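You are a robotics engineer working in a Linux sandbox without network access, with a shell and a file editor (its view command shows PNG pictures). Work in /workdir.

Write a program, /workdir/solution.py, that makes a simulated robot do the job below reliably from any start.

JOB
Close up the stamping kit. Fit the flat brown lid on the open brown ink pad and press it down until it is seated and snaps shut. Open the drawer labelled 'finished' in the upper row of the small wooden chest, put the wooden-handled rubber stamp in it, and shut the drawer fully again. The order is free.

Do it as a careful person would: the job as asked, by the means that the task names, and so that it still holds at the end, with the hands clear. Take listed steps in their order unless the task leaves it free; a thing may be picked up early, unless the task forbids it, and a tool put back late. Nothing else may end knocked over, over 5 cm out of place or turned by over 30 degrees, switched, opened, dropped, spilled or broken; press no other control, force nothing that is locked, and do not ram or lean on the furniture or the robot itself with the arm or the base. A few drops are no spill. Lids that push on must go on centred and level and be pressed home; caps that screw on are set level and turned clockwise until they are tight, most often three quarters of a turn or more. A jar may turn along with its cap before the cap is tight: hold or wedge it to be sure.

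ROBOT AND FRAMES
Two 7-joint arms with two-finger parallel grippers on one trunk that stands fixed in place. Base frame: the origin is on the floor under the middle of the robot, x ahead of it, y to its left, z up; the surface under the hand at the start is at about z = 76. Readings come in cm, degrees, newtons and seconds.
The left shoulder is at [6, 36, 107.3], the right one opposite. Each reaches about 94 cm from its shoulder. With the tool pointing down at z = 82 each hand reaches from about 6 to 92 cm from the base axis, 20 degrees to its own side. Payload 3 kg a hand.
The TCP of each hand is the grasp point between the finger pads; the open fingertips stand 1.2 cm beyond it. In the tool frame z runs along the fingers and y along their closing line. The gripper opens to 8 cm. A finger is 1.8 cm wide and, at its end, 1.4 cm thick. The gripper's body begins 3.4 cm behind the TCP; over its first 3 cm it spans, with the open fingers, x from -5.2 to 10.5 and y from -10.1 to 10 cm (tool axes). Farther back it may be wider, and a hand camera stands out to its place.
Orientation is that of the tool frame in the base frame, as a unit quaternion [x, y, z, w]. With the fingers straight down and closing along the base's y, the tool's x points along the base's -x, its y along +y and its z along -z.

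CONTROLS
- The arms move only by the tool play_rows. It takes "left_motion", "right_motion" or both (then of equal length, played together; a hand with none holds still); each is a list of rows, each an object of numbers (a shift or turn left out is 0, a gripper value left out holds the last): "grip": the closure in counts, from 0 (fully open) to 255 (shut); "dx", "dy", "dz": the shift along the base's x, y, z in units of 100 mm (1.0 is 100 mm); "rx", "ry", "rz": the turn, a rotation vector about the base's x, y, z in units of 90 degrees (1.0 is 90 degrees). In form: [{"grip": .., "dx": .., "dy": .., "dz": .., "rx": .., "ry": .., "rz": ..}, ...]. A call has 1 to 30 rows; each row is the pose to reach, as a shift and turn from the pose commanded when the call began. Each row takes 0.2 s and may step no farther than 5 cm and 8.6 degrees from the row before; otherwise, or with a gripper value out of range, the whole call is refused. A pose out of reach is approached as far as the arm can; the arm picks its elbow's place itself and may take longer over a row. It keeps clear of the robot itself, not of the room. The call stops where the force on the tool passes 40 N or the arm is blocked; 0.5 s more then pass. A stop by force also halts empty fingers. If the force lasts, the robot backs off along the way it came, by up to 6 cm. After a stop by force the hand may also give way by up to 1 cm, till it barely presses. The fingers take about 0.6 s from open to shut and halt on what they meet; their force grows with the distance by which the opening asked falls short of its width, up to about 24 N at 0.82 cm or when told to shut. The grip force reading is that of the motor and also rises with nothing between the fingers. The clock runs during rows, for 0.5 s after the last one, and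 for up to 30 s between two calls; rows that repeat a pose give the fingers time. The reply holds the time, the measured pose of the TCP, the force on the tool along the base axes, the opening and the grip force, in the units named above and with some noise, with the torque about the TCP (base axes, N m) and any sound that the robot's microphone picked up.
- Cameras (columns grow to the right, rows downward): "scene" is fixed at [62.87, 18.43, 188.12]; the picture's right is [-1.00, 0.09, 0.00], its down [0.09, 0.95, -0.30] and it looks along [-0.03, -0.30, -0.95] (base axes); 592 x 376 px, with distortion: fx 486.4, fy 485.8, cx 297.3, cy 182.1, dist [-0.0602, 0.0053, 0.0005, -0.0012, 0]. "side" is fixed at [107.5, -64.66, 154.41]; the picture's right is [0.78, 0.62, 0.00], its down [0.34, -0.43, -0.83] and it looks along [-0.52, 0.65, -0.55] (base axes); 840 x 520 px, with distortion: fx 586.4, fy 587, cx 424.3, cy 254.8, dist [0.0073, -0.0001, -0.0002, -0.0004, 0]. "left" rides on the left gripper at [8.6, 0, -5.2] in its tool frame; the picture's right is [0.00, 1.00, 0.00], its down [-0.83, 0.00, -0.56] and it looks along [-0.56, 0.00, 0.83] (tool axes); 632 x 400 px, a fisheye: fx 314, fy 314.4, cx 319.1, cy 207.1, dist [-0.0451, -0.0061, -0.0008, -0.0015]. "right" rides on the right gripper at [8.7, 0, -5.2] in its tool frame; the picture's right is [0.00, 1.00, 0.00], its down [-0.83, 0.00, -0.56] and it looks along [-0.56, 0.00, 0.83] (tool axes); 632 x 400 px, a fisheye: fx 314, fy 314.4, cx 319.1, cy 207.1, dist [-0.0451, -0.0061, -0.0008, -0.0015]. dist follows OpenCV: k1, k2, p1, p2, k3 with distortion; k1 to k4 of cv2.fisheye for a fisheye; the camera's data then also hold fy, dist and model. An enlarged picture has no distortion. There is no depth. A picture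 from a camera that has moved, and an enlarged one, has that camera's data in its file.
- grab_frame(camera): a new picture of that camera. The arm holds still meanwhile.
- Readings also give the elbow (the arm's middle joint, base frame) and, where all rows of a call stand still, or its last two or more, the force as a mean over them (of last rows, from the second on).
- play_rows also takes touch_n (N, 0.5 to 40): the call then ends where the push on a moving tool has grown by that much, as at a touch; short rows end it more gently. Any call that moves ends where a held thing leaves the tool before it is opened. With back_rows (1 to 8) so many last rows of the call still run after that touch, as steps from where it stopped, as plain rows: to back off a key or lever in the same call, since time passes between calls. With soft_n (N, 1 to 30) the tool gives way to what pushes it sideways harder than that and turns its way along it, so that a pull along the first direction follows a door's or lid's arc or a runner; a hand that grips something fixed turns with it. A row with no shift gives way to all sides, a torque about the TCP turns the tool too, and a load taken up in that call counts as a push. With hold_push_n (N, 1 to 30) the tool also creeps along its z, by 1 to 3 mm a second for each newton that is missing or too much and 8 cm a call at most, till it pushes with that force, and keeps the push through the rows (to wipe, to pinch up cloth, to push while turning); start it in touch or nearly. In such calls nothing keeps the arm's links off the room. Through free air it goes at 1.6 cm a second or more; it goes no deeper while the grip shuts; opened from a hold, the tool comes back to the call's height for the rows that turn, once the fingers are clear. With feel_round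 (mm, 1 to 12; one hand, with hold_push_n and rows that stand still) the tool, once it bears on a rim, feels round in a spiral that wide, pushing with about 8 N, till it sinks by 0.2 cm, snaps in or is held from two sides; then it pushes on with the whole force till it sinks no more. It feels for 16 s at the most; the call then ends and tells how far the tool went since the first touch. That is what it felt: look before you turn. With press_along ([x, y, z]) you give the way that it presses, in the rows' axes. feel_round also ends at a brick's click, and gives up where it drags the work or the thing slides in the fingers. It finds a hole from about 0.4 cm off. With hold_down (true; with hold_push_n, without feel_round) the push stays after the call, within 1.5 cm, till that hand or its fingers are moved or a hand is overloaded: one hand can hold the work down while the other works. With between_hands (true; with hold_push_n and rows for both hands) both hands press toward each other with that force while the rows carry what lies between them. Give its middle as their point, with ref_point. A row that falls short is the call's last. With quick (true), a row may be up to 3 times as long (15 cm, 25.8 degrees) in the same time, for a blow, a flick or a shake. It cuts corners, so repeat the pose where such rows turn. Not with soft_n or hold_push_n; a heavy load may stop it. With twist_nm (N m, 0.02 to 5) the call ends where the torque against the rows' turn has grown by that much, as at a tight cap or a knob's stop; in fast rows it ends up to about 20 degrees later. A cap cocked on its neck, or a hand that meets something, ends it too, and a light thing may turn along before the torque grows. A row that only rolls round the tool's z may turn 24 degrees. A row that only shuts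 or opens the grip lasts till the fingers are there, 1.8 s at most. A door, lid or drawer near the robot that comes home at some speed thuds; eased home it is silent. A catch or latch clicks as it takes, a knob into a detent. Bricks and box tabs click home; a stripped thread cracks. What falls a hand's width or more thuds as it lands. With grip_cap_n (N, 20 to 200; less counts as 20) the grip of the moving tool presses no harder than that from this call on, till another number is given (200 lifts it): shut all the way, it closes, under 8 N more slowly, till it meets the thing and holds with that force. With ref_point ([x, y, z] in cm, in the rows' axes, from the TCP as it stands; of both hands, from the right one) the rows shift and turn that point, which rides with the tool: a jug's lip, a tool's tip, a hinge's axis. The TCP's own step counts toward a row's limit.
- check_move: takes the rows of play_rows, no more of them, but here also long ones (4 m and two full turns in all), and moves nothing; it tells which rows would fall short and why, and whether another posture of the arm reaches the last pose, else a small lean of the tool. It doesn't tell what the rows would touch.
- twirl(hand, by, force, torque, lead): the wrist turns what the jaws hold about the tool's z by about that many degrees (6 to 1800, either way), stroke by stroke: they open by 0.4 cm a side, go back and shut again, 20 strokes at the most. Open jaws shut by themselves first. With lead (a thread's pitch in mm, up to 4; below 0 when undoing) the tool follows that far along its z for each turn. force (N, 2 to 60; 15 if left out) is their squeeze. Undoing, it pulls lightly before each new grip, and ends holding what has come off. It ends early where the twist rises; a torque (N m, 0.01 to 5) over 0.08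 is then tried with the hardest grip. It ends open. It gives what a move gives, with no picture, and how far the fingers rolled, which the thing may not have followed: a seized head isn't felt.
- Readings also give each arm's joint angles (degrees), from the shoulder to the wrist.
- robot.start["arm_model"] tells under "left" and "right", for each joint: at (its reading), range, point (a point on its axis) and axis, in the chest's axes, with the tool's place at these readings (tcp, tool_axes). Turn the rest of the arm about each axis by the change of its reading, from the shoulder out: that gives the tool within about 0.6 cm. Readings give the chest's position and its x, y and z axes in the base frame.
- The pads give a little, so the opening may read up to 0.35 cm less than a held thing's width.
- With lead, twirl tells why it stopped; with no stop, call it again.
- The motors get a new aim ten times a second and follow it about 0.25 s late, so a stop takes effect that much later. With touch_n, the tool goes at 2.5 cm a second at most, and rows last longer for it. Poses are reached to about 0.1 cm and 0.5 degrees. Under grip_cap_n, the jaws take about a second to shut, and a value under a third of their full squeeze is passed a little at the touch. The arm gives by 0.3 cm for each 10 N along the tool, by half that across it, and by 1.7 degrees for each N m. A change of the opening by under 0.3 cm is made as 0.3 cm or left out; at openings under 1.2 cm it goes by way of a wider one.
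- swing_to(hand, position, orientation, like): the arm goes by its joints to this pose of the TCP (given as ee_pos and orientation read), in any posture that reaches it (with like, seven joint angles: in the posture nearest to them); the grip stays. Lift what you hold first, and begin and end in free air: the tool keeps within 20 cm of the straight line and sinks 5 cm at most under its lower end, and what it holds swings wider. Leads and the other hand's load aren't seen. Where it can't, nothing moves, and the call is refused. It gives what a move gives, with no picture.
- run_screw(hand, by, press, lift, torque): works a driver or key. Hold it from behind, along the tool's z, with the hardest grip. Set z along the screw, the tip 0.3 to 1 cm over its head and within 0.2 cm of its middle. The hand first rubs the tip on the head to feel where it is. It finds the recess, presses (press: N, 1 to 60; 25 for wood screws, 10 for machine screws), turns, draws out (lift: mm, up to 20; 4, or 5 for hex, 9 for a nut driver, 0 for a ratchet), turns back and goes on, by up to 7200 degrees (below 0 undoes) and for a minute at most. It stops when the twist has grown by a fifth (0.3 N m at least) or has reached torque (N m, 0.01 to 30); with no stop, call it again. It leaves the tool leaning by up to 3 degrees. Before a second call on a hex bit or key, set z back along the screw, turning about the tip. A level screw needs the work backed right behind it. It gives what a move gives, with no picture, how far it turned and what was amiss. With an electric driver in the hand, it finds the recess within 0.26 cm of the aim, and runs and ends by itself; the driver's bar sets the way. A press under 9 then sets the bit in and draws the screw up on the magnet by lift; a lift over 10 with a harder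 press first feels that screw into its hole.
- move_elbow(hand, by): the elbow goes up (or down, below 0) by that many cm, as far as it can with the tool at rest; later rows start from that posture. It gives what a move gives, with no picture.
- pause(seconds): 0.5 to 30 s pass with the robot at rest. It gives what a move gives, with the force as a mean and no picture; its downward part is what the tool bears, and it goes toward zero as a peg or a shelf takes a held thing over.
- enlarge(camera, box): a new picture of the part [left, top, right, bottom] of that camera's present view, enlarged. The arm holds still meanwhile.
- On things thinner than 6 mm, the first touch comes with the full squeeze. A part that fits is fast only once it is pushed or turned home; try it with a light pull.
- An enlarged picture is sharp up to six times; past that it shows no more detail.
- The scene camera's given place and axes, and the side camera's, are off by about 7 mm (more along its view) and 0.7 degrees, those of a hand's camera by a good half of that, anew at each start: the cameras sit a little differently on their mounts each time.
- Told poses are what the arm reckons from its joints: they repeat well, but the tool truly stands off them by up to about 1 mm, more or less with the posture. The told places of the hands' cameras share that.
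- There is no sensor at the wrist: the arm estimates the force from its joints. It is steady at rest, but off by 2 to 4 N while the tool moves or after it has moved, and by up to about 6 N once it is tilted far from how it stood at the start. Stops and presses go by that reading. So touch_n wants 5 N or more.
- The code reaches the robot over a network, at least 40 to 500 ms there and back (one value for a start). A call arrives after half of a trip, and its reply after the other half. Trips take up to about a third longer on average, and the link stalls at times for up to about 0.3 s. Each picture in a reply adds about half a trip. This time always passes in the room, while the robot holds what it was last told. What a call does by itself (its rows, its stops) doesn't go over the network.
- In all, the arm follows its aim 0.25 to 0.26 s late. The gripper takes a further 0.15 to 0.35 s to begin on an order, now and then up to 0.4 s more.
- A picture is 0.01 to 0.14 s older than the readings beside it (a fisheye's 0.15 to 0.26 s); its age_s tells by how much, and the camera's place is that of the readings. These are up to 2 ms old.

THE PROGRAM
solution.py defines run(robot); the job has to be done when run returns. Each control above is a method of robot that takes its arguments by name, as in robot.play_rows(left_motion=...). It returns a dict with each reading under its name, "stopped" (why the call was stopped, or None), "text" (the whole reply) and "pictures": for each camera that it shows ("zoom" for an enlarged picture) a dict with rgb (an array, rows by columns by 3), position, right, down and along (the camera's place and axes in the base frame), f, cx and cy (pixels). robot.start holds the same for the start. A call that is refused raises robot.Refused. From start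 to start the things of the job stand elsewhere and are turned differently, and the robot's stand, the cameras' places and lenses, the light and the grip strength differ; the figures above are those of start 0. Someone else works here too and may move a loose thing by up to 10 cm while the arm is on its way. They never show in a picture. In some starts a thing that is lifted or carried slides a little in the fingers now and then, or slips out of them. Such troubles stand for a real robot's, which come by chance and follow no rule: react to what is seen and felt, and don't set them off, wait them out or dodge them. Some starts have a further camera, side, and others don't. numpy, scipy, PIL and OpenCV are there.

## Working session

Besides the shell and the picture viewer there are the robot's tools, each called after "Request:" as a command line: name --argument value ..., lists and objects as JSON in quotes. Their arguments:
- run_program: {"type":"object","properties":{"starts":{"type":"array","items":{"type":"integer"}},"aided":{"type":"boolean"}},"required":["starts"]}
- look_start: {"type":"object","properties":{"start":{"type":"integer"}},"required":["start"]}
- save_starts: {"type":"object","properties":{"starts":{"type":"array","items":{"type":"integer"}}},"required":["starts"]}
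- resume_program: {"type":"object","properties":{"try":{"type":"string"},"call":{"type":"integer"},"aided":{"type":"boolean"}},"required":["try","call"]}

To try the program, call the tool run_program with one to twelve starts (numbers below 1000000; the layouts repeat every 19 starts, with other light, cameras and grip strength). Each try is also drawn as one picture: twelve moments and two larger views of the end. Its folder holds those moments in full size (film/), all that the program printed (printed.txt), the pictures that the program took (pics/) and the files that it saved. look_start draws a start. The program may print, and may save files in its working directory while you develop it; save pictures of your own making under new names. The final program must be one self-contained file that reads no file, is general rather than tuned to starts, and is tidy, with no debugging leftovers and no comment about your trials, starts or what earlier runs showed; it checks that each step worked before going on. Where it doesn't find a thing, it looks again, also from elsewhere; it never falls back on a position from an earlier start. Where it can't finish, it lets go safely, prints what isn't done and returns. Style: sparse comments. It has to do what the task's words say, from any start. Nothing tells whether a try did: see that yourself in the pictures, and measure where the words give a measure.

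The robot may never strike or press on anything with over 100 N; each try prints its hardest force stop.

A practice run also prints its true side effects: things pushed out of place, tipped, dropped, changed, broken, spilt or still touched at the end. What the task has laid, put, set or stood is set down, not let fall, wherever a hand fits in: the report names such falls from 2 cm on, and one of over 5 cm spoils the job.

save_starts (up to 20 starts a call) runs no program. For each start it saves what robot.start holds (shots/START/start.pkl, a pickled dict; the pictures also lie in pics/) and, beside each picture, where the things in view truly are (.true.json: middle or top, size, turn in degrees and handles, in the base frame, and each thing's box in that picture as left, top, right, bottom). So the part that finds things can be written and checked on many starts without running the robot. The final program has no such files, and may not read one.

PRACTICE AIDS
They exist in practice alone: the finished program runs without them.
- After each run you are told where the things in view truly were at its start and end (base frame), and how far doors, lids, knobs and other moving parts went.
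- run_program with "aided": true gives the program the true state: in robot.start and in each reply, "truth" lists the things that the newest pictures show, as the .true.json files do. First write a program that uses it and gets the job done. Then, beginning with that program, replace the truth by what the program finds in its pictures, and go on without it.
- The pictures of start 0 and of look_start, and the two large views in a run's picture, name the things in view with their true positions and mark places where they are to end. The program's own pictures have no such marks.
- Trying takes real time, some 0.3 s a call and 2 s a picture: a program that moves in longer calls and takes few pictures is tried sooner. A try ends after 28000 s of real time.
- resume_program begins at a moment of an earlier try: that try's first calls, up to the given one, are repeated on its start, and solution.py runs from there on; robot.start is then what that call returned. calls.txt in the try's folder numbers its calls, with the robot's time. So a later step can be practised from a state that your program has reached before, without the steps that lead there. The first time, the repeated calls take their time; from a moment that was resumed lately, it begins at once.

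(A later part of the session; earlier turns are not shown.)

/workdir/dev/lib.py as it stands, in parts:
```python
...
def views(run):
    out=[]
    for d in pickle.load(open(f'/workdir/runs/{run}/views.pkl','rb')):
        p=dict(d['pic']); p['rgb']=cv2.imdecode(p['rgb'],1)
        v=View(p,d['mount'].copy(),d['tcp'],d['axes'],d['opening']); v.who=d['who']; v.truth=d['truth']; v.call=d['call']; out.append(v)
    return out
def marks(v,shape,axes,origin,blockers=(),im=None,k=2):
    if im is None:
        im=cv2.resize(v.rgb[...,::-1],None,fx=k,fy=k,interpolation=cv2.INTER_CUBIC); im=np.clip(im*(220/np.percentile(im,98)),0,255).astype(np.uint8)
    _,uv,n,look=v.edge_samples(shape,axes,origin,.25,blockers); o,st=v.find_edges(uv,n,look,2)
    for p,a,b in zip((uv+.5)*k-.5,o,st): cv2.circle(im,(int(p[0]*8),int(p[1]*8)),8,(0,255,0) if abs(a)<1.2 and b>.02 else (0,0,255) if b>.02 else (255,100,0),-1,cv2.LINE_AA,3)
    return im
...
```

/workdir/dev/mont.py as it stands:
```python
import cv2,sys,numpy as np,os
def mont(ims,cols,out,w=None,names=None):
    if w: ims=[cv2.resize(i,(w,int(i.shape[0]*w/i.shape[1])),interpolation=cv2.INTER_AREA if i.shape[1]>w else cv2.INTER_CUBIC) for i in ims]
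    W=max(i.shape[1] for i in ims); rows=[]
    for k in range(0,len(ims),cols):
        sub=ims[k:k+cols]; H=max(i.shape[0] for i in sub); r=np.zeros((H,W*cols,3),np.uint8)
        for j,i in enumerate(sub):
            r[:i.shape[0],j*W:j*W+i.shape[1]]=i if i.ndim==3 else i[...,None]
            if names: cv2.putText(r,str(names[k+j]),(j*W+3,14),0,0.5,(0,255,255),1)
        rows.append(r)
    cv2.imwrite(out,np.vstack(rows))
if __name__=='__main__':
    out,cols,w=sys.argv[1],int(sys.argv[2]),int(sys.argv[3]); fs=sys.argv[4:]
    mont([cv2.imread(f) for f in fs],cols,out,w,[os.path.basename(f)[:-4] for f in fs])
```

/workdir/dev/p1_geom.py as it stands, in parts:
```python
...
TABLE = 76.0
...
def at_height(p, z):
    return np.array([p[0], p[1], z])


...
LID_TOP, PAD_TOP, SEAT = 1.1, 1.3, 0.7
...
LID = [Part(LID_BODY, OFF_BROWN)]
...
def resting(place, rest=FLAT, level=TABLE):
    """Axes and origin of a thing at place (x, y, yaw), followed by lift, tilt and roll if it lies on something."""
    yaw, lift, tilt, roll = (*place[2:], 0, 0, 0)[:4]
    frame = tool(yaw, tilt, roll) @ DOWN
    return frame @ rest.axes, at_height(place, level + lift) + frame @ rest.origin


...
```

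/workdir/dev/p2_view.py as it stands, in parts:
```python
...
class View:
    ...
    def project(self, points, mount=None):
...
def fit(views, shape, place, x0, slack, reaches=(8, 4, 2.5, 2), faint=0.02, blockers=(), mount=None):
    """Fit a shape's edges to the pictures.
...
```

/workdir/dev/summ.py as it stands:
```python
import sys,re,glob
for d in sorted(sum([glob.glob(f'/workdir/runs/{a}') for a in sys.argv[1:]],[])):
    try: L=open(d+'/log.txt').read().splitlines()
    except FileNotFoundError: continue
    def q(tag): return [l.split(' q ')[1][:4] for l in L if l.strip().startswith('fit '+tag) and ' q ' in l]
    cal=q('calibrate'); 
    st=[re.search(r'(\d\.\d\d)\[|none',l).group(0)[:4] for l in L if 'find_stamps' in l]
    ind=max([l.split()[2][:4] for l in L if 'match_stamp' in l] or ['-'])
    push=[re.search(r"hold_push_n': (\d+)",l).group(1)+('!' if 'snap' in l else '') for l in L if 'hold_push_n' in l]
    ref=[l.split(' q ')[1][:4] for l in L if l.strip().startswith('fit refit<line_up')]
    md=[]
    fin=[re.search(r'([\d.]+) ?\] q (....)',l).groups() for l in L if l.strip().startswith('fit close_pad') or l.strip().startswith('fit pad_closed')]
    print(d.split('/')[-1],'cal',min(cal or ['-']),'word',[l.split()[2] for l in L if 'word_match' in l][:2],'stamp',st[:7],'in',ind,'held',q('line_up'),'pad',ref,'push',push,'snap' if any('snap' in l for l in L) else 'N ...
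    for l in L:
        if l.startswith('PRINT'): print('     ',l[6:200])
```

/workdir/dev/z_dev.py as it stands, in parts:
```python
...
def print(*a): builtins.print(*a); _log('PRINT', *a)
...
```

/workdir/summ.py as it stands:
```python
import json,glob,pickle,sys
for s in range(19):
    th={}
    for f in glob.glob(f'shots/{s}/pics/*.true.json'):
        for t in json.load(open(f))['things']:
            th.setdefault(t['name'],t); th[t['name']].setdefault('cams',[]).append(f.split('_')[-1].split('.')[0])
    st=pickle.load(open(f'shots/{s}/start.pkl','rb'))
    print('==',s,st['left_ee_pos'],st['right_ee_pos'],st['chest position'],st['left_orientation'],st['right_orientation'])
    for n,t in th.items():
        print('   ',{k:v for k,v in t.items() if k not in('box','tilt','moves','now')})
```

```bash
cd /workdir/runs; for r in 008_start16 008_start12 009_start101 009_start110; do echo "== $r"; grep -A5 'jaws<pick.*op 2\.[12]' $r/log.txt | grep -v '^ ' | cut -c1-170; done; echo; for r in 012_start110 012_start14; do echo "== $r"; grep -A6 'jaws<pick.*op 2\.[12]' $r/log.txt | grep -v '^ '| cut -c1-170; done
```

```text
== 008_start16
#59 t111 jaws<pick r [ 50.66 -37.57  81.31] yaw -21.6 z [0. 0.] F [-1.1 -1.7  1.1] op 2.23 35.5 q [27, 16, -25, 146, 21, 20, 4]   
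#60 t113 pick<bring_near r [ 50.67 -37.59  89.19] yaw -21.6 z [0. 0.] F [-0.7  0.2 -1.1] op 2.23 35.5 q [32, 2, -34, 148, 2, 31, 18]   
#61 t117 travel<put_back r [51.51  1.01 89.33] yaw -0.1 z [ 0. -0.] F [ 1.8  1.6 -1.6] op 2.23 35.0 q [52, 21, -14, 119, 7, 40, 34]   
#62 t119 put_back<bring_near r [51.54  0.98 84.35] yaw -0.1 z [ 0. -0.] F [-2.3 -1.5  0. ] op 2.23 35.2 q [51, 27, -12, 119, 9, 35, 33]   
#63 t121 set_down<put_back r [51.49  0.98 82.05] yaw -0.1 z [-0.    0.01] F [-0.9  0.4  0.3] op 2.23 35.3 q [50, 29, -11, 119, 10, 32, 32] {'touch_n': 8}  
#64 t123 set_down<put_back r [51.45  0.99 81.32] yaw -0.1 z [ 0. -0.] F [ 2.4 -1.2  1.9] op 2.23 34.8 q [50, 30, -11, 119, 10, 31, 32] {'touch_n': 6} row 9 (right hand): 
--
#93 t187 jaws<pick l [51.49  1.   81.34] yaw -1.1 z [0. 0.] F [0.8 1.8 0.1] op 2.23 34.9 q [74, 35, -36, 120, 35, 36, 13]   
#94 t189 pick<stow_stamp l [51.44  0.99 89.3 ] yaw -1.1 z [0. 0.] F [ 0.6 -0.4 -0.4] op 2.23 34.9 q [81, 26, -44, 121, 27, 43, 18]   
#95 t192 travel<stow_stamp l [ 51.44   1.01 103.81] yaw -1.1 z [0. 0.] F [ 0.1  1.9 -1. ] op 2.23 34.7 q [87, 10, -51, 116, 9, 59, 30]   
#96 t194 travel<stow_stamp l [ 72.42   8.74 103.74] yaw 0.1 z [-0.  0.] F [ 0.7  1.3 -1.3] op 2.23 35.1 q [53, 41, -45, 75, 29, 76, 8]   
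#97 t199 set_down<stow_stamp l [72.42  8.83 93.75] yaw 0.1 z [ 0. -0.] F [1.8 0.4 0.5] op 2.23 35.1 q [53, 46, -43, 82, 33, 64, 5] {'touch_n': 8}  
#98 t201 set_down<stow_stamp l [72.46  8.77 93.14] yaw 0.1 z [-0.01  0.  ] F [ 2.   0.4 -0.6] op 2.23 35.0 q [53, 47, -42, 82, 33, 65, 6] {'touch_n': 8}  
== 008_start12
#42 t89 jaws<pick r [ 56.5  -37.93  81.26] yaw -51.7 z [0.01 0.  ] F [-0.9  2.8  2.4] op 2.26 20.9 q [11, 21, -12, 136, 11, 24, 42]   
#43 t91 pick<bring_near r [ 56.49 -37.93  88.09] yaw -51.6 z [0. 0.] F [0.2 0.  1.4] op 0.0 16.2 q [13, 11, -15, 137, 6, 32, 46]  row 6 (right hand): the held thing left 
PRINT putting the stamp in the drawer: the stamp slipped out of the fingers
#44 t92 jaws<let_go l [ 36.03  54.12 120.01] yaw 0.0 z [-0.  0.] F [ 3.4 -0.2  0.4] op 6.99 0.0 q [-11, -39, -14, 135, -9, 84, -21]   
#45 t94 jaws<let_go r [ 56.5  -37.92  88.09] yaw -51.7 z [0. 0.] F [0.3 0.1 1.6] op 6.95 0.1 q [13, 11, -15, 137, 6, 32, 46]   
#46 t96 park<travel r [ 56.46 -37.94 102.02] yaw -51.7 z [0. 0.] F [-1.1  2.  -0.2] op 6.95 0.0 q [13, -4, -15, 131, -1, 52, 50]   
--
#57 t129 jaws<pick r [ 56.41 -38.06  81.29] yaw -52.3 z [ 0. -0.] F [-0.1  0.8  0.8] op 2.26 21.2 q [13, 21, -14, 136, 12, 24, 41]   
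#58 t131 pick<bring_near r [ 56.36 -37.97  89.27] yaw -52.3 z [-0. -0.] F [-1.2  0.4 -0.3] op 2.26 21.3 q [16, 10, -18, 137, 5, 34, 46]   
#59 t135 travel<put_back r [49.    2.96 89.38] yaw -0.3 z [-0.    0.01] F [-0.2  1.9 -1.4] op 2.26 21.2 q [40, 20, 2, 121, 0, 40, 43]   
#60 t137 put_back<bring_near r [49.01  2.98 84.27] yaw -0.1 z [-0. -0.] F [-0.2 -0.1  1.4] op 2.26 20.5 q [41, 26, 2, 121, -1, 34, 43]   
#61 t140 set_down<put_back r [49.03  2.99 82.08] yaw -0.1 z [-0. -0.] F [-0.5  0.4  0.8] op 2.26 21.0 q [41, 28, 2, 120, -2, 32, 43] {'touch_n': 8}  
#62 t142 set_down<put_back r [49.01  3.   81.3 ] yaw -0.1 z [-0. -0.] F [ 0.9 -0.4  1. ] op 2.26 20.8 q [41, 29, 2, 120, -2, 31, 43] {'touch_n': 6} row 10 (right hand): T
--
#90 t216 jaws<pick l [48.81  2.94 81.31] yaw 8.5 z [-0.  0.] F [1.4 0.  0.8] op 2.26 20.9 q [74, 30, -34, 127, 33, 32, 24]   
#91 t219 pick<stow_stamp l [48.86  3.1  89.26] yaw 8.5 z [-0.   -0.01] F [ 1.8 -0.2 -0.4] op 2.26 21.0 q [82, 20, -44, 128, 23, 39, 30]   
#92 t221 travel<stow_stamp l [ 48.78   3.07 103.84] yaw 8.5 z [-0.  0.] F [1.1 2.  0.7] op 2.24 21.0 q [87, 1, -50, 123, 1, 57, 46]   
#93 t224 travel<stow_stamp l [ 72.38   3.78 103.78] yaw 0.2 z [ 0.   -0.01] F [ 2.5  0.2 -0.4] op 2.24 21.1 q [51, 44, -40, 68, 28, 77, 14]   
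#94 t230 set_down<stow_stamp l [72.34  3.72 93.62] yaw -0.2 z [-0.  0.] F [2.1 0.8 2. ] op 2.24 21.1 q [52, 49, -38, 75, 31, 67, 11] {'touch_n': 8}  
#95 t231 set_down<stow_stamp l [72.33  3.79 93.24] yaw 0.3 z [0. 0.] F [2.6 0.6 0.8] op 2.24 20.6 q [52, 49, -38, 76, 31, 66, 11] {'touch_n': 8}  
== 009_start101
#46 t100 jaws<pick l [ 48.1  -18.41  81.32] yaw -135.0 z [-0. -0.] F [ 1.2 -0.5  1.3] op 2.23 31.2 q [34, 46, 21, 93, -21, 45, -70]   
#47 t102 pick<stow_stamp l [ 48.04 -18.34  89.26] yaw -135.0 z [-0. -0.] F [ 1.  -0.9 -0.2] op 2.23 31.1 q [32, 38, 24, 94, -18, 52, -72]   
#48 t104 travel<stow_stamp l [ 48.08 -18.37 103.81] yaw -135.0 z [-0. -0.] F [ 1.1  1.9 -0.8] op 2.23 30.6 q [30, 29, 28, 87, -14, 68, -75]   
#49 t109 travel<stow_stamp l [ 71.94  13.13 103.78] yaw -2.4 z [-0. -0.] F [ 1.6 -0.6  0.1] op 2.23 30.6 q [18, 28, 1, 84, 0, 68, 17]   
#50 t111 travel<stow_stamp l [ 72.31  13.59 103.82] yaw 0.2 z [-0. -0.] F [ 1.5 -0.1 -1.6] op 2.23 30.5 q [18, 29, 0, 83, 0, 68, 19]   
#51 t116 set_down<stow_stamp l [72.4  13.54 93.68] yaw 0.2 z [-0. -0.] F [-0.6  1.2 -0.9] op 2.23 30.9 q [18, 34, 0, 89, 0, 57, 19] {'touch_n': 8}  
== 009_start110
#45 t96 jaws<pick l [ 46.76 -21.33  81.24] yaw 3.0 z [-0. -0.] F [-0.9 -1.  -1.1] op 2.24 37.2 q [42, 48, 16, 88, -16, 46, 66]   
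#46 t98 pick<stow_stamp l [ 46.79 -21.25  89.33] yaw 3.0 z [0.   0.01] F [-2.9  0.4 -0.9] op 2.24 37.3 q [41, 40, 17, 89, -14, 54, 65]   
#47 t100 travel<stow_stamp l [ 46.8  -21.26 102.58] yaw 3.0 z [ 0. -0.] F [-1.8  2.  -1.8] op 0.0 26.6 q [40, 31, 19, 83, -10, 67, 63]  row 6 (left hand): the held thing 
PRINT putting the stamp in the drawer: the stamp slipped out of the fingers
#48 t102 jaws<let_go l [ 46.79 -21.26 102.55] yaw 2.9 z [ 0. -0.] F [-1.8  2.  -2.1] op 6.97 0.1 q [40, 31, 19, 83, -10, 67, 63]   
#49 t103 jaws<let_go r [ 35.98 -53.94 119.99] yaw 0.2 z [-0.    0.01] F [ 0.  -2.1  0.9] op 7.0 0.0 q [-7, -40, -17, 135, -11, 84, -20]   

== 012_start110
#45 t99 jaws<pick l [ 46.84 -21.28  81.33] yaw 2.9 z [-0.  0.] F [-2.4  0.  -0.6] op 2.24 36.9 q [42, 48, 16, 88, -16, 46, 66]   
#46 t101 pick<stow_stamp l [ 46.82 -21.27  86.27] yaw 2.9 z [-0.  0.] F [-0.7  0.7 -3.4] op 2.24 36.8 q [41, 42, 17, 89, -14, 51, 65]   
#47 t103 travel<stow_stamp l [ 53.28 -13.42  86.3 ] yaw -0.1 z [-0. -0.] F [-2.6  0.6 -1.5] op 2.21 36.9 q [32, 39, 16, 95, -14, 48, 54]   
#48 t106 travel<stow_stamp l [ 53.3 -13.4 103.8] yaw -0.1 z [-0. -0.] F [-2.2  0.9 -1.5] op 2.21 36.9 q [31, 27, 19, 88, -9, 67, 51]   
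#49 t108 travel<stow_stamp l [ 67.41   3.49 103.77] yaw -0.3 z [0.01 0.  ] F [0.  0.3 0.3] op 2.21 36.3 q [18, 28, 13, 85, -7, 68, 32]   
#50 t114 set_down<stow_stamp l [67.44  3.41 93.72] yaw -0.3 z [0.01 0.  ] F [-1.1  1.3 -1. ] op 2.21 37.0 q [16, 34, 14, 91, -10, 56, 34] {'touch_n': 8}  
#51 t115 set_down<stow_stamp l [67.41  3.43 93.19] yaw -0.3 z [ 0.01 -0.  ] F [-1.3  1.3 -1.4] op 2.21 37.2 q [16, 34, 14, 91, -10, 55, 33] {'touch_n': 8}  
== 012_start14
#47 t108 jaws<pick l [ 50.56 -25.37  81.37] yaw -128.3 z [-0. -0.] F [-0.2 -0.9  0.3] op 2.25 39.6 q [43, 58, 17, 68, -17, 56, -67]   
#48 t110 pick<stow_stamp l [ 50.62 -25.32  86.31] yaw -128.3 z [-0. -0.] F [ 0.2 -1.5 -1. ] op 2.25 40.7 q [42, 54, 18, 69, -16, 60, -67]   
#49 t116 travel<stow_stamp l [ 58.58 -14.62  86.26] yaw -0.7 z [-0.  0.] F [-0.5  0.6 -1. ] op 2.23 39.6 q [49, 46, -7, 80, 6, 54, 40]   
#50 t118 travel<stow_stamp l [ 58.56 -14.64 103.85] yaw -0.7 z [-0.  0.] F [ 0.   0.2 -1.1] op 2.23 40.1 q [49, 36, -7, 72, 4, 73, 41]   
#51 t121 travel<stow_stamp l [ 72.33   3.61 103.79] yaw 0.2 z [ 0. -0.] F [ 0.1 -0.6  0.2] op 2.23 40.4 q [32, 38, -10, 69, 6, 74, 23]   
#52 t127 set_down<stow_stamp l [72.27  3.53 93.65] yaw 0.2 z [ 0. -0.] F [-0.8 -0.3 -0.9] op 2.23 40.0 q [32, 42, -8, 76, 7, 62, 23] {'touch_n': 8}  
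#53 t128 set_down<stow_stamp l [72.29  3.53 93.24] yaw 0.2 z [-0.    0.01] F [0.1 0.3 0.1] op 2.23 40.6 q [32, 43, -9, 76, 6, 62, 23] {'touch_n': 8}  
```

```bash
cd /workdir/runs; grep -h 'left the tool' 0*/log.txt | cut -c1-60,150-400; ls 012_start114; sed -n 76,84p 012_start114/calls.txt | cut -c1-400
```

```text
#43 t91 pick<bring_near r [ 56.49 -37.93  88.09] yaw -51.6 z the held thing left the tool; the commanded pose is now the measured one 
#96 t210 travel<press_on l [47.05 12.27 88.02] yaw 16.8 z [0): the held thing left the tool; the commanded pose is now the measured one 
#47 t100 travel<stow_stamp l [ 46.8  -21.26 102.58] yaw 3.0 and): the held thing left the tool; the commanded pose is now the measured one 
#103 t186 pick<_run l [60.04 -4.16 83.76] yaw -82.9 z [-0. -he held thing left the tool; the commanded pose is now the measured one 
#64 t115 travel<line_up l [ 47.3  -20.81  87.97] yaw -87.8 zd): the held thing left the tool; the commanded pose is now the measured one 
#48 t108 travel<stow_stamp l [57.05 -6.75 86.31] yaw -16.9 zt hand): the held thing left the tool; the commanded pose is now the measured one 
#104 t235 travel<line_up l [50.94 13.37 82.45] yaw 7.8 z [0.he held thing left the tool; the commanded pose is now the measured one 
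#46 t86 travel<put_back r [ 57.53 -25.84  86.3 ] yaw -10.6 zt hand): the held thing left the tool; the commanded pose is now the measured one 
#99 t210 pick<stow_stamp l [51.41  0.71 86.3 ] yaw -0.7 z [-): the held thing left the tool; the commanded pose is now the measured one thud
#79 t178 travel<stow_stamp l [ 56.64  -3.89 100.38] yaw 4.6  the held thing left the tool; the commanded pose is now the measured one thud
#96 t220 travel<stow_stamp l [ 56.56  -3.54 103.76] yaw 37.7 hand): the held thing left the tool; the commanded pose is now the measured one thud
#79 t181 travel<stow_stamp l [51.45  3.52 99.68] yaw 0.0 z [e held thing left the tool; the commanded pose is now the measured one thud
#44 t85 travel<put_back r [51.43  0.51 86.32] yaw 0.0 z [0. he held thing left the tool; the commanded pose is now the measured one 
calls.txt
film
film.png
log.txt
pics
printed.txt
solution.py
views.pkl
76 171.7 s play_rows
77 173.6 s play_rows
78 175.8 s play_rows
79 177.7 s play_rows
80 179.7 s play_rows
81 181.4 s play_rows
82 183.9 s play_rows
83 184.2 s grab_frame
84 189.3 s play_rows
```

```bash
cd /workdir; python3 dev/summ.py '012*' | tr -d "'" | cut -c1-260; for s in 0 101; do grep 'slide_drawer' runs/012_start$s/log.txt | grep '^#' | tail -8 | cut -c1-210; done
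```

```text
012_start0 cal 0.85 word [0.96, 0.54] stamp [0.43, 0.76, 0.69, 0.70, 0.35, 0.70, 0.64] in 0.67 held [0.98] pad [1.00] push [12!] snap [(0.4, 0.89)]
      putting the stamp in the drawer: the stamp is no longer between the fingers
012_start101 cal 0.85 word [0.94, 0.55] stamp [0.36, 0.67, 0.67, 0.65, 0.69, 0.72, 0.65] in 0.67 held [0.96] pad [1.00] push [12] snap [(0.4, 1.00)]
      putting the stamp in the drawer: the stamp slipped out of the fingers
      closing the ink pad: the lid slipped out of the fingers
012_start110 cal 0.93 word [0.92, 0.54] stamp [0.44, 0.70, 0.71] in 0.60 held [0.98] pad [1.00] push [12!] snap [(0.36, 1.00)]
012_start111 cal 0.87 word [0.95, 0.54] stamp [0.33, 0.50, 0.62, 0.62, 0.56, 0.59, 0.61] in 0.62 held [0.99] pad [1.00] push [12!] snap [(0.39, 0.92)]
      putting the stamp in the drawer: the stamp slipped out of the fingers
      putting the stamp in the drawer: the stamp slipped out of the fingers
012_start112 cal 0.82 word [0.95, 0.53] stamp [0.45, 0.58, 0.50, 0.71, 0.60] in 0.67 held [0.94] pad [1.00] push [12!] snap [(0.39, 1.00)]
012_start113 cal 0.85 word [0.94, 0.54] stamp [0.40, 0.52, 0.21, 0.73, 0.53, 0.55, 0.69] in 0.64 held [0.98] pad [1.00] push [12!] snap [(0.35, 1.00)]
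      putting the stamp in the drawer: the stamp is no longer between the fingers
012_start114 cal 0.78 word [0.94, 0.54] stamp [0.43, 0.76, 0.75, 0.69, 0.54, 0.60, 0.57] in 0.61 held [0.99] pad [1.00] push [12!] snap [(0.49, 0.93)]
      putting the stamp in the drawer: the stamp slipped out of the fingers
      putting the stamp in the drawer: the stamp slipped out of the fingers
      putting the stamp in the drawer: the stamp was out of the left hands way
012_start12 cal 0.88 word [0.91, 0.54] stamp [0.41, 0.46, 0.54, 0.70, 0.60, 0.51, 0.40] in 0.41 held [0.84] pad [0.99] push [12!] snap [(0.36, 1.00)]
      putting the stamp in the drawer: the stamp slipped out of the fingers
012_start14 cal 0.86 word [0.95, 0.52] stamp [0.40, 0.66, 0.66] in 0.66 held [0.94] pad [1.00] push [12] snap [(0.36, 0.98)]
012_start16 cal 0.85 word [0.92, 0.55] stamp [0.31, 0.52, 0.60, 0.52, 0.69, 0.54] in 0.67 held [0.97] pad [1.00] push [12!] snap [(0.4, 0.81)]
      putting the stamp in the drawer: the stamp slipped out of the fingers
#103 t215 slide_drawer<shut_drawer l [70.25  3.58 89.45] yaw -180.1 z [ 0.82 -0.  ] F [1.5 2.1 0. ] op 4.95 0.0 q [43, 36, -19, 102, -109, 16, -44] {'touch_n': 10}  
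#104 t217 jaws<slide_drawer l [70.26  3.64 89.44] yaw -180.1 z [ 0.82 -0.  ] F [ 1.5  3.7 -0.5] op 1.9 23.9 q [43, 36, -19, 102, -109, 16, -44]   
#105 t222 slide_drawer<shut_drawer l [80.59  3.66 89.42] yaw -179.6 z [0.82 0.01] F [-0.2  4.6  3.3] op 1.9 23.8 q [33, 50, -16, 80, -87, 12, -70] {'touch_n': 14}  
#106 t224 slide_drawer<shut_drawer l [81.28  3.66 89.43] yaw -179.8 z [0.82 0.  ] F [0.7 4.1 3.6] op 1.9 23.7 q [32, 51, -15, 79, -86, 11, -71] {'touch_n': 14}  
#107 t226 slide_drawer<shut_drawer l [81.92  3.56 89.42] yaw -180.0 z [ 0.82 -0.  ] F [0.3 4.2 3.3] op 1.9 24.3 q [31, 52, -14, 77, -84, 11, -73] {'touch_n': 14} row 11 (left hand): TOUCH 
#108 t228 jaws<slide_drawer l [81.96  3.5  89.28] yaw -180.2 z [ 0.82 -0.01] F [1.2 2.  1. ] op 5.02 0.1 q [31, 52, -15, 77, -86, 11, -72]   
#109 t230 slide_drawer<shut_drawer l [74.58  3.5  94.42] yaw -179.7 z [0.82 0.01] F [1.1 1.6 0.2] op 5.02 0.1 q [39, 36, -18, 96, -94, 13, -63]   
#110 t233 slide_drawer<shut_drawer l [ 74.59   3.53 106.44] yaw -180.1 z [ 0. -0.] F [ 0.1 -0.1  1.4] op 5.02 0.1 q [14, 46, 21, 54, -15, 83, -149]   
#81 t184 slide_drawer<shut_drawer l [64.97 13.59 89.48] yaw -180.0 z [0.82 0.  ] F [ 2.6  0.6 -1. ] op 5.04 0.1 q [8, 23, 14, 121, -132, 27, -38] {'touch_n': 10}  
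#82 t185 jaws<slide_drawer l [64.98 13.63 89.49] yaw -180.1 z [ 0.82 -0.  ] F [ 2.7  2.4 -1.1] op 1.92 31.1 q [8, 23, 14, 121, -132, 27, -38]   
#83 t190 slide_drawer<shut_drawer l [75.07 13.62 89.5 ] yaw -180.1 z [ 0.82 -0.  ] F [1.9 3.9 2.9] op 1.92 30.9 q [7, 36, 11, 101, -125, 20, -50] {'touch_n': 14}  
#84 t192 slide_drawer<shut_drawer l [76.   13.64 89.49] yaw -180.1 z [ 0.82 -0.  ] F [1.  5.9 3.9] op 1.92 31.8 q [7, 37, 10, 99, -124, 20, -51] {'touch_n': 14}  
#85 t195 slide_drawer<shut_drawer l [76.69 13.57 89.48] yaw -180.0 z [0.82 0.  ] F [1.9 1.5 2.9] op 1.92 31.0 q [7, 38, 10, 97, -123, 19, -52] {'touch_n': 14} row 10 (left hand): TOUCH 
#86 t196 jaws<slide_drawer l [76.65 13.56 89.24] yaw -180.0 z [ 0.82 -0.  ] F [2.7 1.6 1.1] op 5.02 0.0 q [7, 39, 10, 97, -123, 19, -52]   
#87 t198 slide_drawer<shut_drawer l [69.25 13.54 94.37] yaw -179.8 z [0.82 0.  ] F [1.3 1.9 0.1] op 5.02 0.0 q [8, 23, 11, 114, -122, 21, -49]   
#88 t201 slide_drawer<shut_drawer l [ 69.27  13.51 106.41] yaw -180.5 z [-0.01  0.  ] F [ 2.3  0.1 -1. ] op 5.02 0.1 q [-8, 26, 33, 89, -15, 70, -152]   
```

View /workdir/runs/012_start114/film.png

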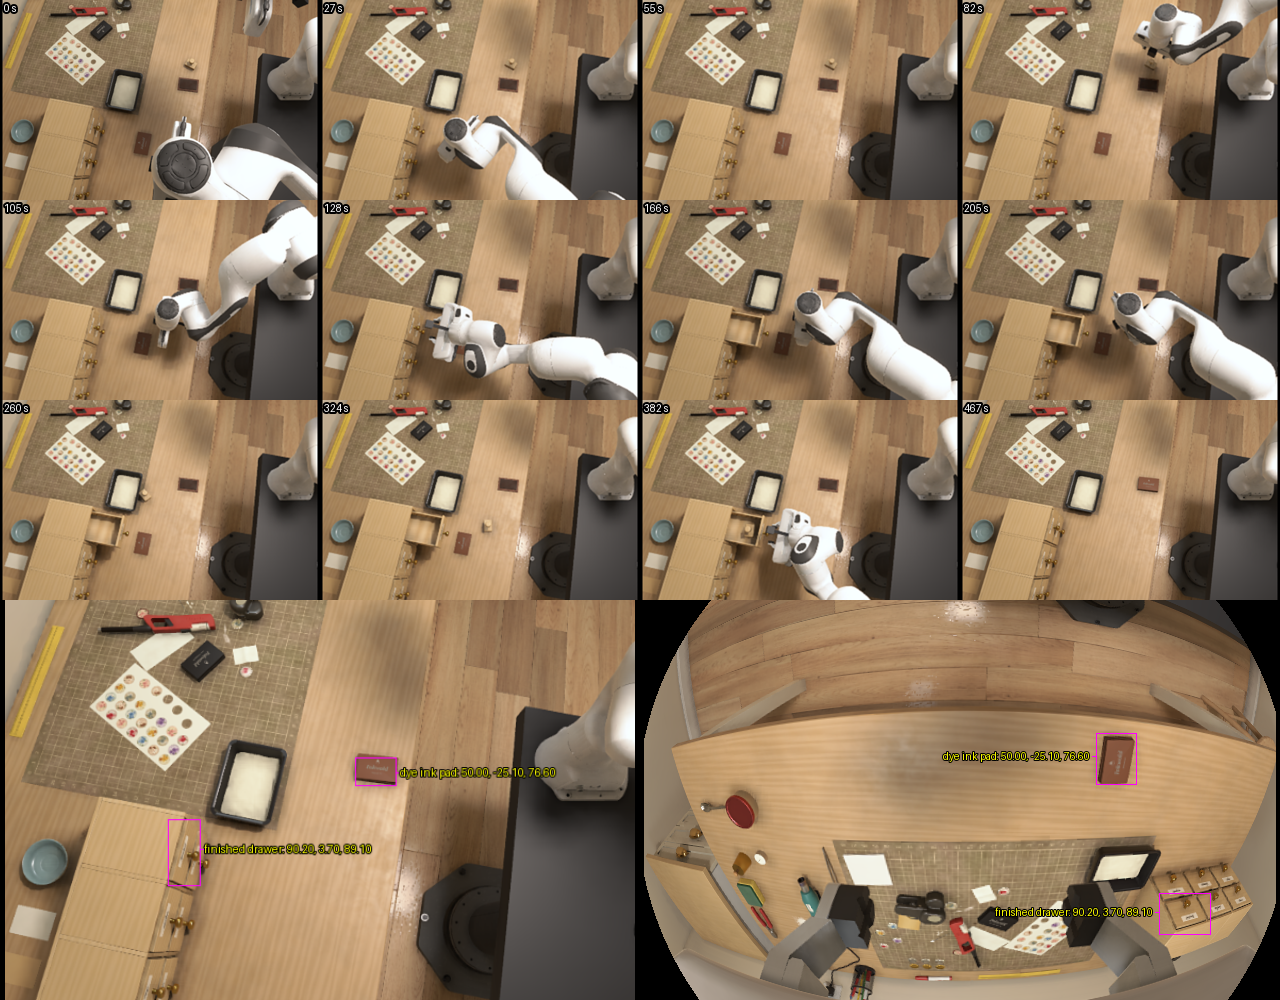

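```bash
cd /workdir; grep -h 'fit close_pad' runs/00[6-9]*/log.txt runs/012*/log.txt | awk '{print $3,$4,$5,$6,$7,$8,$9,$10,$11}' | cut -c1-70 | column -c 200; grep -B12 -A8 'fit close_pad' runs/012_start14/log.txt | cut -c1-200; grep TRUE runs/012_start14/log.txt
```

```text
#87 grab_frame line_up<close_pad view 19
      fit line_up<close_pad [ 0.12 -0.09 -1.48 -0.11  0.02] q 0.94 0.0s
      fit refit<line_up [ 41.07 -20.92  64.41] q 1.00 0.0s
#88 t209 travel<press_on l [ 41.2  -20.85  82.46] yaw -115.5 z [-0. -0.] F [ 0.  -0.5  0.1] op 5.96 40.4 q [36, 43, 25, 98, -24, 44, -43]   
#89 t210 press_on<close_pad l [ 41.22 -20.86  80.04] yaw -115.6 z [-0. -0.] F [-0.3 -0.6  0.6] op 5.96 39.8 q [37, 46, 24, 98, -25, 42, -42]   
#90 t212 press_on<close_pad l [ 41.17 -20.89  79.4 ] yaw -115.6 z [0.   0.01] F [ 1.5 -0.2  0.8] op 5.96 40.0 q [38, 46, 23, 97, -26, 43, -42]   
#91 t216 press_on<close_pad l [ 41.26 -20.86  78.21] yaw -115.6 z [-0. -0.] F [ 0.6 -1.4 -0.4] op 5.96 40.1 q [37, 48, 23, 97, -26, 41, -42] {'touch_n': 6} row 16 (left hand): TOUCH snap
#92 t218 press_on<close_pad l [ 41.33 -20.97  78.15] yaw -115.6 z [ 0. -0.] F [-2.2  1.2 13.2] op 5.96 40.3 q [38, 48, 23, 97, -26, 41, -42] {'hold_push_n': 12}  
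#93 t219 press_on<close_pad l [ 41.25 -20.84  78.15] yaw -115.7 z [ 0. -0.] F [-0.4 -2.2  3.2] op 5.96 39.7 q [38, 48, 23, 97, -26, 41, -42]   
#94 t221 jaws<release l [ 41.22 -20.82  77.98] yaw -115.7 z [-0.   -0.01] F [ 0.8 -0.7 -0.6] op 6.97 0.1 q [37, 48, 23, 97, -26, 40, -42]   
#95 t223 close_pad<<module> l [ 41.23 -20.81  86.96] yaw -115.7 z [-0. -0.] F [ 0.1 -0.2 -0.9] op 6.97 0.0 q [34, 38, 27, 99, -22, 48, -44]   
#96 grab_frame close_pad<<module> view 20
      fit close_pad<<module> [ 41.17 -20.91  63.9    0.36] q 0.98 0.0s
#97 t226 park<<lambda> l [ 41.21 -20.81 102.03] yaw -115.7 z [-0.   -0.01] F [ 0.6 -0.6  0.5] op 6.97 0.1 q [31, 27, 32, 94, -15, 64, -49]   
#98 t227 raise_elbow<park l [ 41.26 -20.79 102.04] yaw -115.6 z [-0.   -0.01] F [ 1.3 -1.7  1.2] op 6.97 0.0 q [46, 24, 14, 94, -6, 62, -54] {'hand': 'left', 'by': 30}  
#99 t233 park<<lambda> l [ 35.92  54.05 120.02] yaw 0.3 z [-0. -0.] F [-1.4 -1.7 -0.6] op 6.97 0.1 q [-2, -41, -21, 135, -14, 85, -17]   
#100 t234 park<<lambda> r [ 36.01 -53.99 119.95] yaw 0.0 z [-0.  0.] F [-0.1 -0.3  0.1] op 7.99 0.1 q [-7, -40, -18, 135, -11, 84, -19]   
TRUE ink pad lid {'centre': [41.3, -20.8, 77.3], 'yaw': -116.0, 'tilt': 0, 'foot_top_z': [76.7, 77.8]}
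TRUE dye ink pad {'centre': [41.3, -20.8, 76.6], 'yaw': -115.0, 'tilt': 0, 'foot_top_z': [76.0, 77.3]}
TRUE rubber stamp {'centre': [84.0, 3.5, 90.1], 'yaw': -99.0, 'tilt': 0, 'foot_top_z': [87.1, 93.0]}
TRUE ink pad lid {'centre': [41.3, -20.8, 77.3], 'yaw': -116.0, 'tilt': 0, 'foot_top_z': [76.7, 77.8]}
TRUE dye ink pad {'centre': [41.3, -20.8, 76.6], 'yaw': -115.0, 'tilt': 0, 'foot_top_z': [76.0, 77.3]}
TRUE rubber stamp {'centre': [84.0, 3.5, 90.1], 'yaw': -99.0, 'tilt': 0, 'foot_top_z': [87.1, 93.0]}bash: column: command not found
```

```bash
cd /workdir; for f in runs/00[6-9]*/log.txt runs/012*/log.txt; do grep -h 'fit close_pad' $f | sed 's/.*\[//; s/\] q/ /' | awk '{printf "%s/%s  ", $4,$5}'; done; echo; cd dev; cat > t28.py <<'E'
from lib import *
ims=[]
for run in ['012_start14','012_start113','012_start0','012_start16']:
    v=[v for v in views(run) if v.who.startswith('close_pad')][-1]
    t=v.truth['dye ink pad']; pl=(*t['centre'][:2],t['yaw'])
    r=fit([v],LID,lambda x,_:resting(x,level=TABLE+x[3]),(*pl,SEAT),(1,1,8,.5),(14,7,3,2))
    print(run,pl,r, v.truth['ink pad lid'])
    im=marks(v,LID,*resting(r.x,level=TABLE+r.x[3]))
    c=(v.project(at_height(pl,77))*2).astype(int)
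    ims.append(im[max(0,c[1]-150):c[1]+150,c[0]-200:c[0]+200][:300])
cv2.imwrite('/workdir/tmp/a.png',np.vstack([np.hstack(ims[:2]),np.hstack(ims[2:])]))
E
python3 t28.py
```

```text
0.74/0.96  0.89/0.95  0.81/0.99  0.77/0.99  0.77/0.96  0.72/0.99  0.77/1.00  0.76/1.00  0.72/1.00  0.79/0.96  0.75/1.00  0.93/0.96  0.76/0.98  0.75/1.00  0.8/0.99  0.74/1.00  0.73/0.99  0.69/1.00  0.79/0.99  0.72/0.99  0.68/1.00  0.69/1.00  0.72/1.00  0.74/1.00  0.92/0.95  0.69/1.00  0.84/0.98  0.72/0.99  0.8/0.97  0.4/0.89  0.4/1.00  0.36/1.00  0.39/0.92  0.39/1.00  0.35/1.00  0.49/0.93  0.36/1.00  0.36/0.98  0.4/0.81  
012_start14 (41.3, -20.8, -115.0) Fit(x=array([  41.17,  -20.91, -116.1 ,    0.36]), quality=0.9848484848484849) {'name': 'ink pad lid', 'centre': [41.3, -20.8, 77.3], 'size': [9.2, 6.0, 1.1], 'yaw': -116.0, 'tilt': 0, 'foot_top_z': [76.7, 77.8]}
012_start113 (56.0, 7.7, -110.0) Fit(x=array([  56.03,    7.78, -110.42,    0.35]), quality=1.0) {'name': 'ink pad lid', 'centre': [56.0, 7.7, 77.3], 'size': [9.2, 6.0, 1.1], 'yaw': -110.0, 'tilt': 0, 'foot_top_z': [76.7, 77.8]}
012_start0 (50.0, -25.5, 3.0) Fit(x=array([ 49.92, -25.48,   2.94,   0.4 ]), quality=0.8893637361748378) {'name': 'ink pad lid', 'centre': [50.0, -25.5, 77.3], 'size': [9.2, 6.0, 1.1], 'yaw': -177.0, 'tilt': 0, 'foot_top_z': [76.7, 77.8]}
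012_start16 (45.7, -23.7, -177.0) Fit(x=array([  45.66,  -23.7 , -176.94,    0.4 ]), quality=0.813953488372093) {'name': 'ink pad lid', 'centre': [45.7, -23.7, 77.3], 'size': [9.2, 6.0, 1.1], 'yaw': -177.0, 'tilt': 0, 'foot_top_z': [76.7, 77.8]}
```

View /workdir/tmp/a.png

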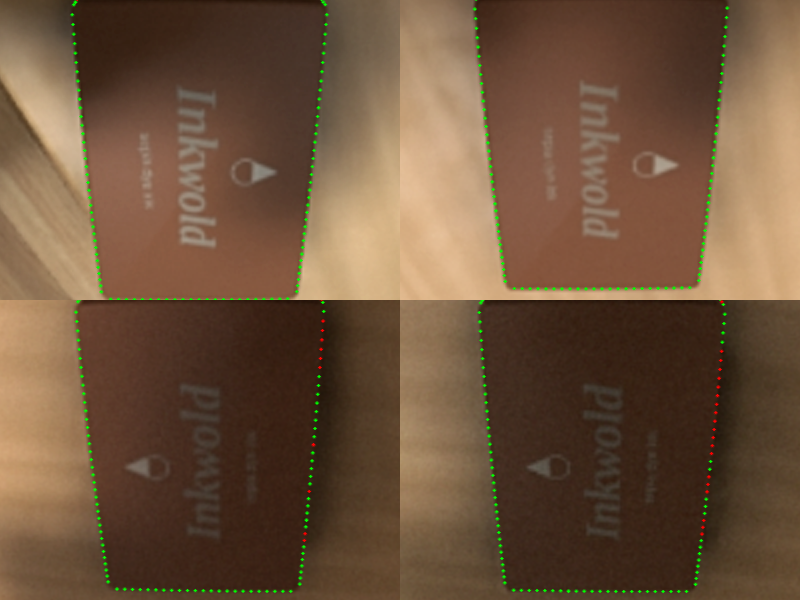

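```bash
cd /workdir; grep -n 'LID\b\|LID_BODY\|HELD_LID' runs/009_start100/solution.py | cut -c1-200; grep -n -A12 'def close_pad' runs/009_start100/solution.py | tail -3;  grep -n -A22 'def close_pad' runs/009_start100/solution.py | tail -10; grep -h 'fit calibrate' runs/009_start110/log.txt runs/012_start110/log.txt | cut -c1-150;  grep -h 'fit line_up' runs/009_start110/log.txt runs/012_start110/log.txt runs/008_start14/log.txt| cut -c1-150
```

```text
140:LID_BODY = Prism(9.2, 6.0, 0, LID_TOP, 0.15, sharp_foot=True)
141:LID = [Part(LID_BODY, OFF_BROWN)]
142:HELD_LID = [Part(LID_BODY, OFF_BROWN, foot=OFF_BROWN)]
588:        self.lid = Thing("lid", LID, FLAT, 0.6)
935:            grip = fit([view], HELD_LID, in_hand, (0, 0, -FLAT.grip, 0, 0), (1, 0.1, 0.4, 1, 6), (24, 12, 6, 3, 2))
979:        result = fit([arm.look()], LID, lambda x, _: resting(x, level=TABLE + x[3]), (*self.pad.place, SEAT), (1, 1, 8, 0.5),
975-        if not any(self.press_on(arm, self.line_up(arm)) for _ in range(2)):
976-            raise Trouble("the lid did not snap shut")
977-        arm.release(1.0)
978-        arm.move(arm.pos + 9 * UP, step=2.0)
979-        result = fit([arm.look()], LID, lambda x, _: resting(x, level=TABLE + x[3]), (*self.pad.place, SEAT), (1, 1, 8, 0.5),
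980-                     (14, 7, 3, 2))
981-        if result.quality < 0.5 or abs(result.x[3] - SEAT) > 0.4:
982-            raise Trouble("the lid does not show on the pad")
983-
984-    def let_go(self):
985-        """Put down what a hand holds and leave it open and raised."""
986-        for arm in self.arms:
987-            if arm.load:
      fit calibrate<read_chest [55.08  4.32 89.83] q 1.00 mount [-0.01  0.08 -0.14 -0.1  -0.03 -0.03] 0.1s
      fit calibrate<read_chest [55.05  4.24 90.03] q 1.00 mount [ 0.    0.13 -0.2  -0.1  -0.24 -0.28] 0.1s
      fit calibrate<read_chest [55.    4.24 89.93] q 1.00 mount [-0.01  0.15 -0.22  0.01 -0.26 -0.28] 0.1s
      fit calibrate<read_chest [55.01  4.83 89.84] q 1.00 mount [ 0.49 -0.09 -0.39  0.04 -0.25 -0.28] 0.1s
      fit calibrate<read_chest [55.02  4.82 89.88] q 0.99 mount [ 0.48 -0.08 -0.37  0.03 -0.23 -0.28] 0.3s
      fit calibrate<read_chest [55.09  4.32 89.76] q 0.99 mount [-0.01  0.11 -0.18 -0.11 -0.02 -0.02] 0.0s
      fit calibrate<read_chest [55.08  4.24 89.82] q 0.98 mount [ 0.    0.15 -0.21 -0.11 -0.19 -0.11] 0.1s
      fit calibrate<read_chest [55.01  4.32 89.71] q 0.96 mount [-0.    0.17 -0.21  0.09 -0.13 -0.1 ] 0.1s
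      fit calibrate<read_chest [55.04  4.83 89.68] q 0.94 mount [ 0.44 -0.03 -0.37  0.1  -0.12 -0.11] 0.2s
      fit calibrate<read_chest [55.03  4.84 89.72] q 0.93 mount [ 0.47 -0.04 -0.36  0.09 -0.17 -0.1 ] 0.2s
      fit line_up<close_pad [-0.01 -0.08 -1.83 -0.12  0.49] q 0.98 0.0s
      fit line_up<close_pad [ 0.08 -0.04 -1.48  0.24  0.15] q 0.96 0.0s
      fit line_up<close_pad [ 0.09 -0.07 -2.07  0.08 -0.21] q 0.93 0.0s
```

```bash
cd /workdir; sed -n '/^class Prism/,/^# How an edge/p' runs/009_start100/solution.py; grep -n '^FLAT' runs/009_start100/solution.py
```

```text
class Prism:
    """Upright box or cylinder with rounded edges, as a part of a thing's shape."""

    def __init__(self, length, width, z0, z1, rounding=0.0, sides=4, centre=(0.0, 0.0), sharp_foot=False):
        half = np.array([length, width]) / 2 - rounding
        if sides == 4:
            ring = np.array([[1, 1], [-1, 1], [-1, -1], [1, -1]]) * half
        else:
            a = np.arange(sides) * 2 * np.pi / sides
            ring = np.c_[np.cos(a), np.sin(a)] * half
        ring = ring + centre
        self.rounding, self.sides, self.sharp_foot = rounding, sides, sharp_foot
        self.low = np.c_[ring, np.full(sides, z0 + (0 if sharp_foot else rounding))]
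        self.high = np.c_[ring, np.full(sides, z1 - rounding)]
        self.walls = unit(np.cross(np.roll(self.low, -1, 0) - self.low, UP))
        self.normals = np.vstack([self.walls, UP, -UP])
        self.limits = np.r_[(self.walls * self.low).sum(1) + rounding, z1, -z0]

    def span(self, eye, points, grow=0.0):
        """Where the rays from eye (0) through the points (1) enter and leave; enter > leave is a miss."""
        rate = (points - eye) @ self.normals.T
        t = (self.limits + grow - self.normals @ eye) / np.where(np.abs(rate) < 1e-9, 1e-9, rate)
        return np.where(rate < 0, t, -np.inf).max(1), np.where(rate >= 0, t, np.inf).min(1)

    def edges(self, eye, spacing):
        """Points, tangents, outward normals and kinds (0 crease, 1 silhouette, 2 at the foot) of the edges in sight."""
        wall = self.walls @ eye > self.limits[:-2] - self.rounding
        top, foot = eye[2] > self.high[0, 2], eye[2] < self.low[0, 2]
        middle = (self.low.mean(0) + self.high.mean(0)) / 2
        out = []
        for i in range(self.sides):
            j = (i + 1) % self.sides
            for a, b, one, other, kind in ((self.high[i], self.high[j], wall[i], top, "top"),
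                                           (self.low[i], self.low[j], wall[i], foot, "foot"),
                                           (self.low[i], self.high[i], wall[i], wall[i - 1], "post")):
                if not (one or other) or (one and other and kind == "post" and self.sides > 4):
                    continue
                n = max(1, int(round(np.linalg.norm(b - a) / spacing)))
                p = a + (np.arange(n)[:, None] + 0.5) / n * (b - a)
                along = np.tile(unit(b - a), (n, 1))
                across = unit(np.cross(p - eye, along))
                across *= np.sign(((p - middle) * across).sum(1, keepdims=True) + 1e-9)
                if kind == "foot" and self.sharp_foot:
                    p = p + self.rounding * self.walls[i]
                elif one != other:
                    p = p + self.rounding * across
                else:
                    faces = {"top": UP, "foot": -UP, "post": self.walls[i - 1]}[kind] + self.walls[i]
                    p = p + self.rounding * unit(faces)
                out.append(np.c_[p, along, across, np.full(n, (one != other) * (1 + (kind == "foot")))])
        return np.vstack(out)


# How an edge shows, going outward: weights of brightness, redness and yellowness, and whether either sign will do.
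151:FLAT = Rest(np.eye(3), (0, 0, 0), 1.45, 6.0, 180)
```

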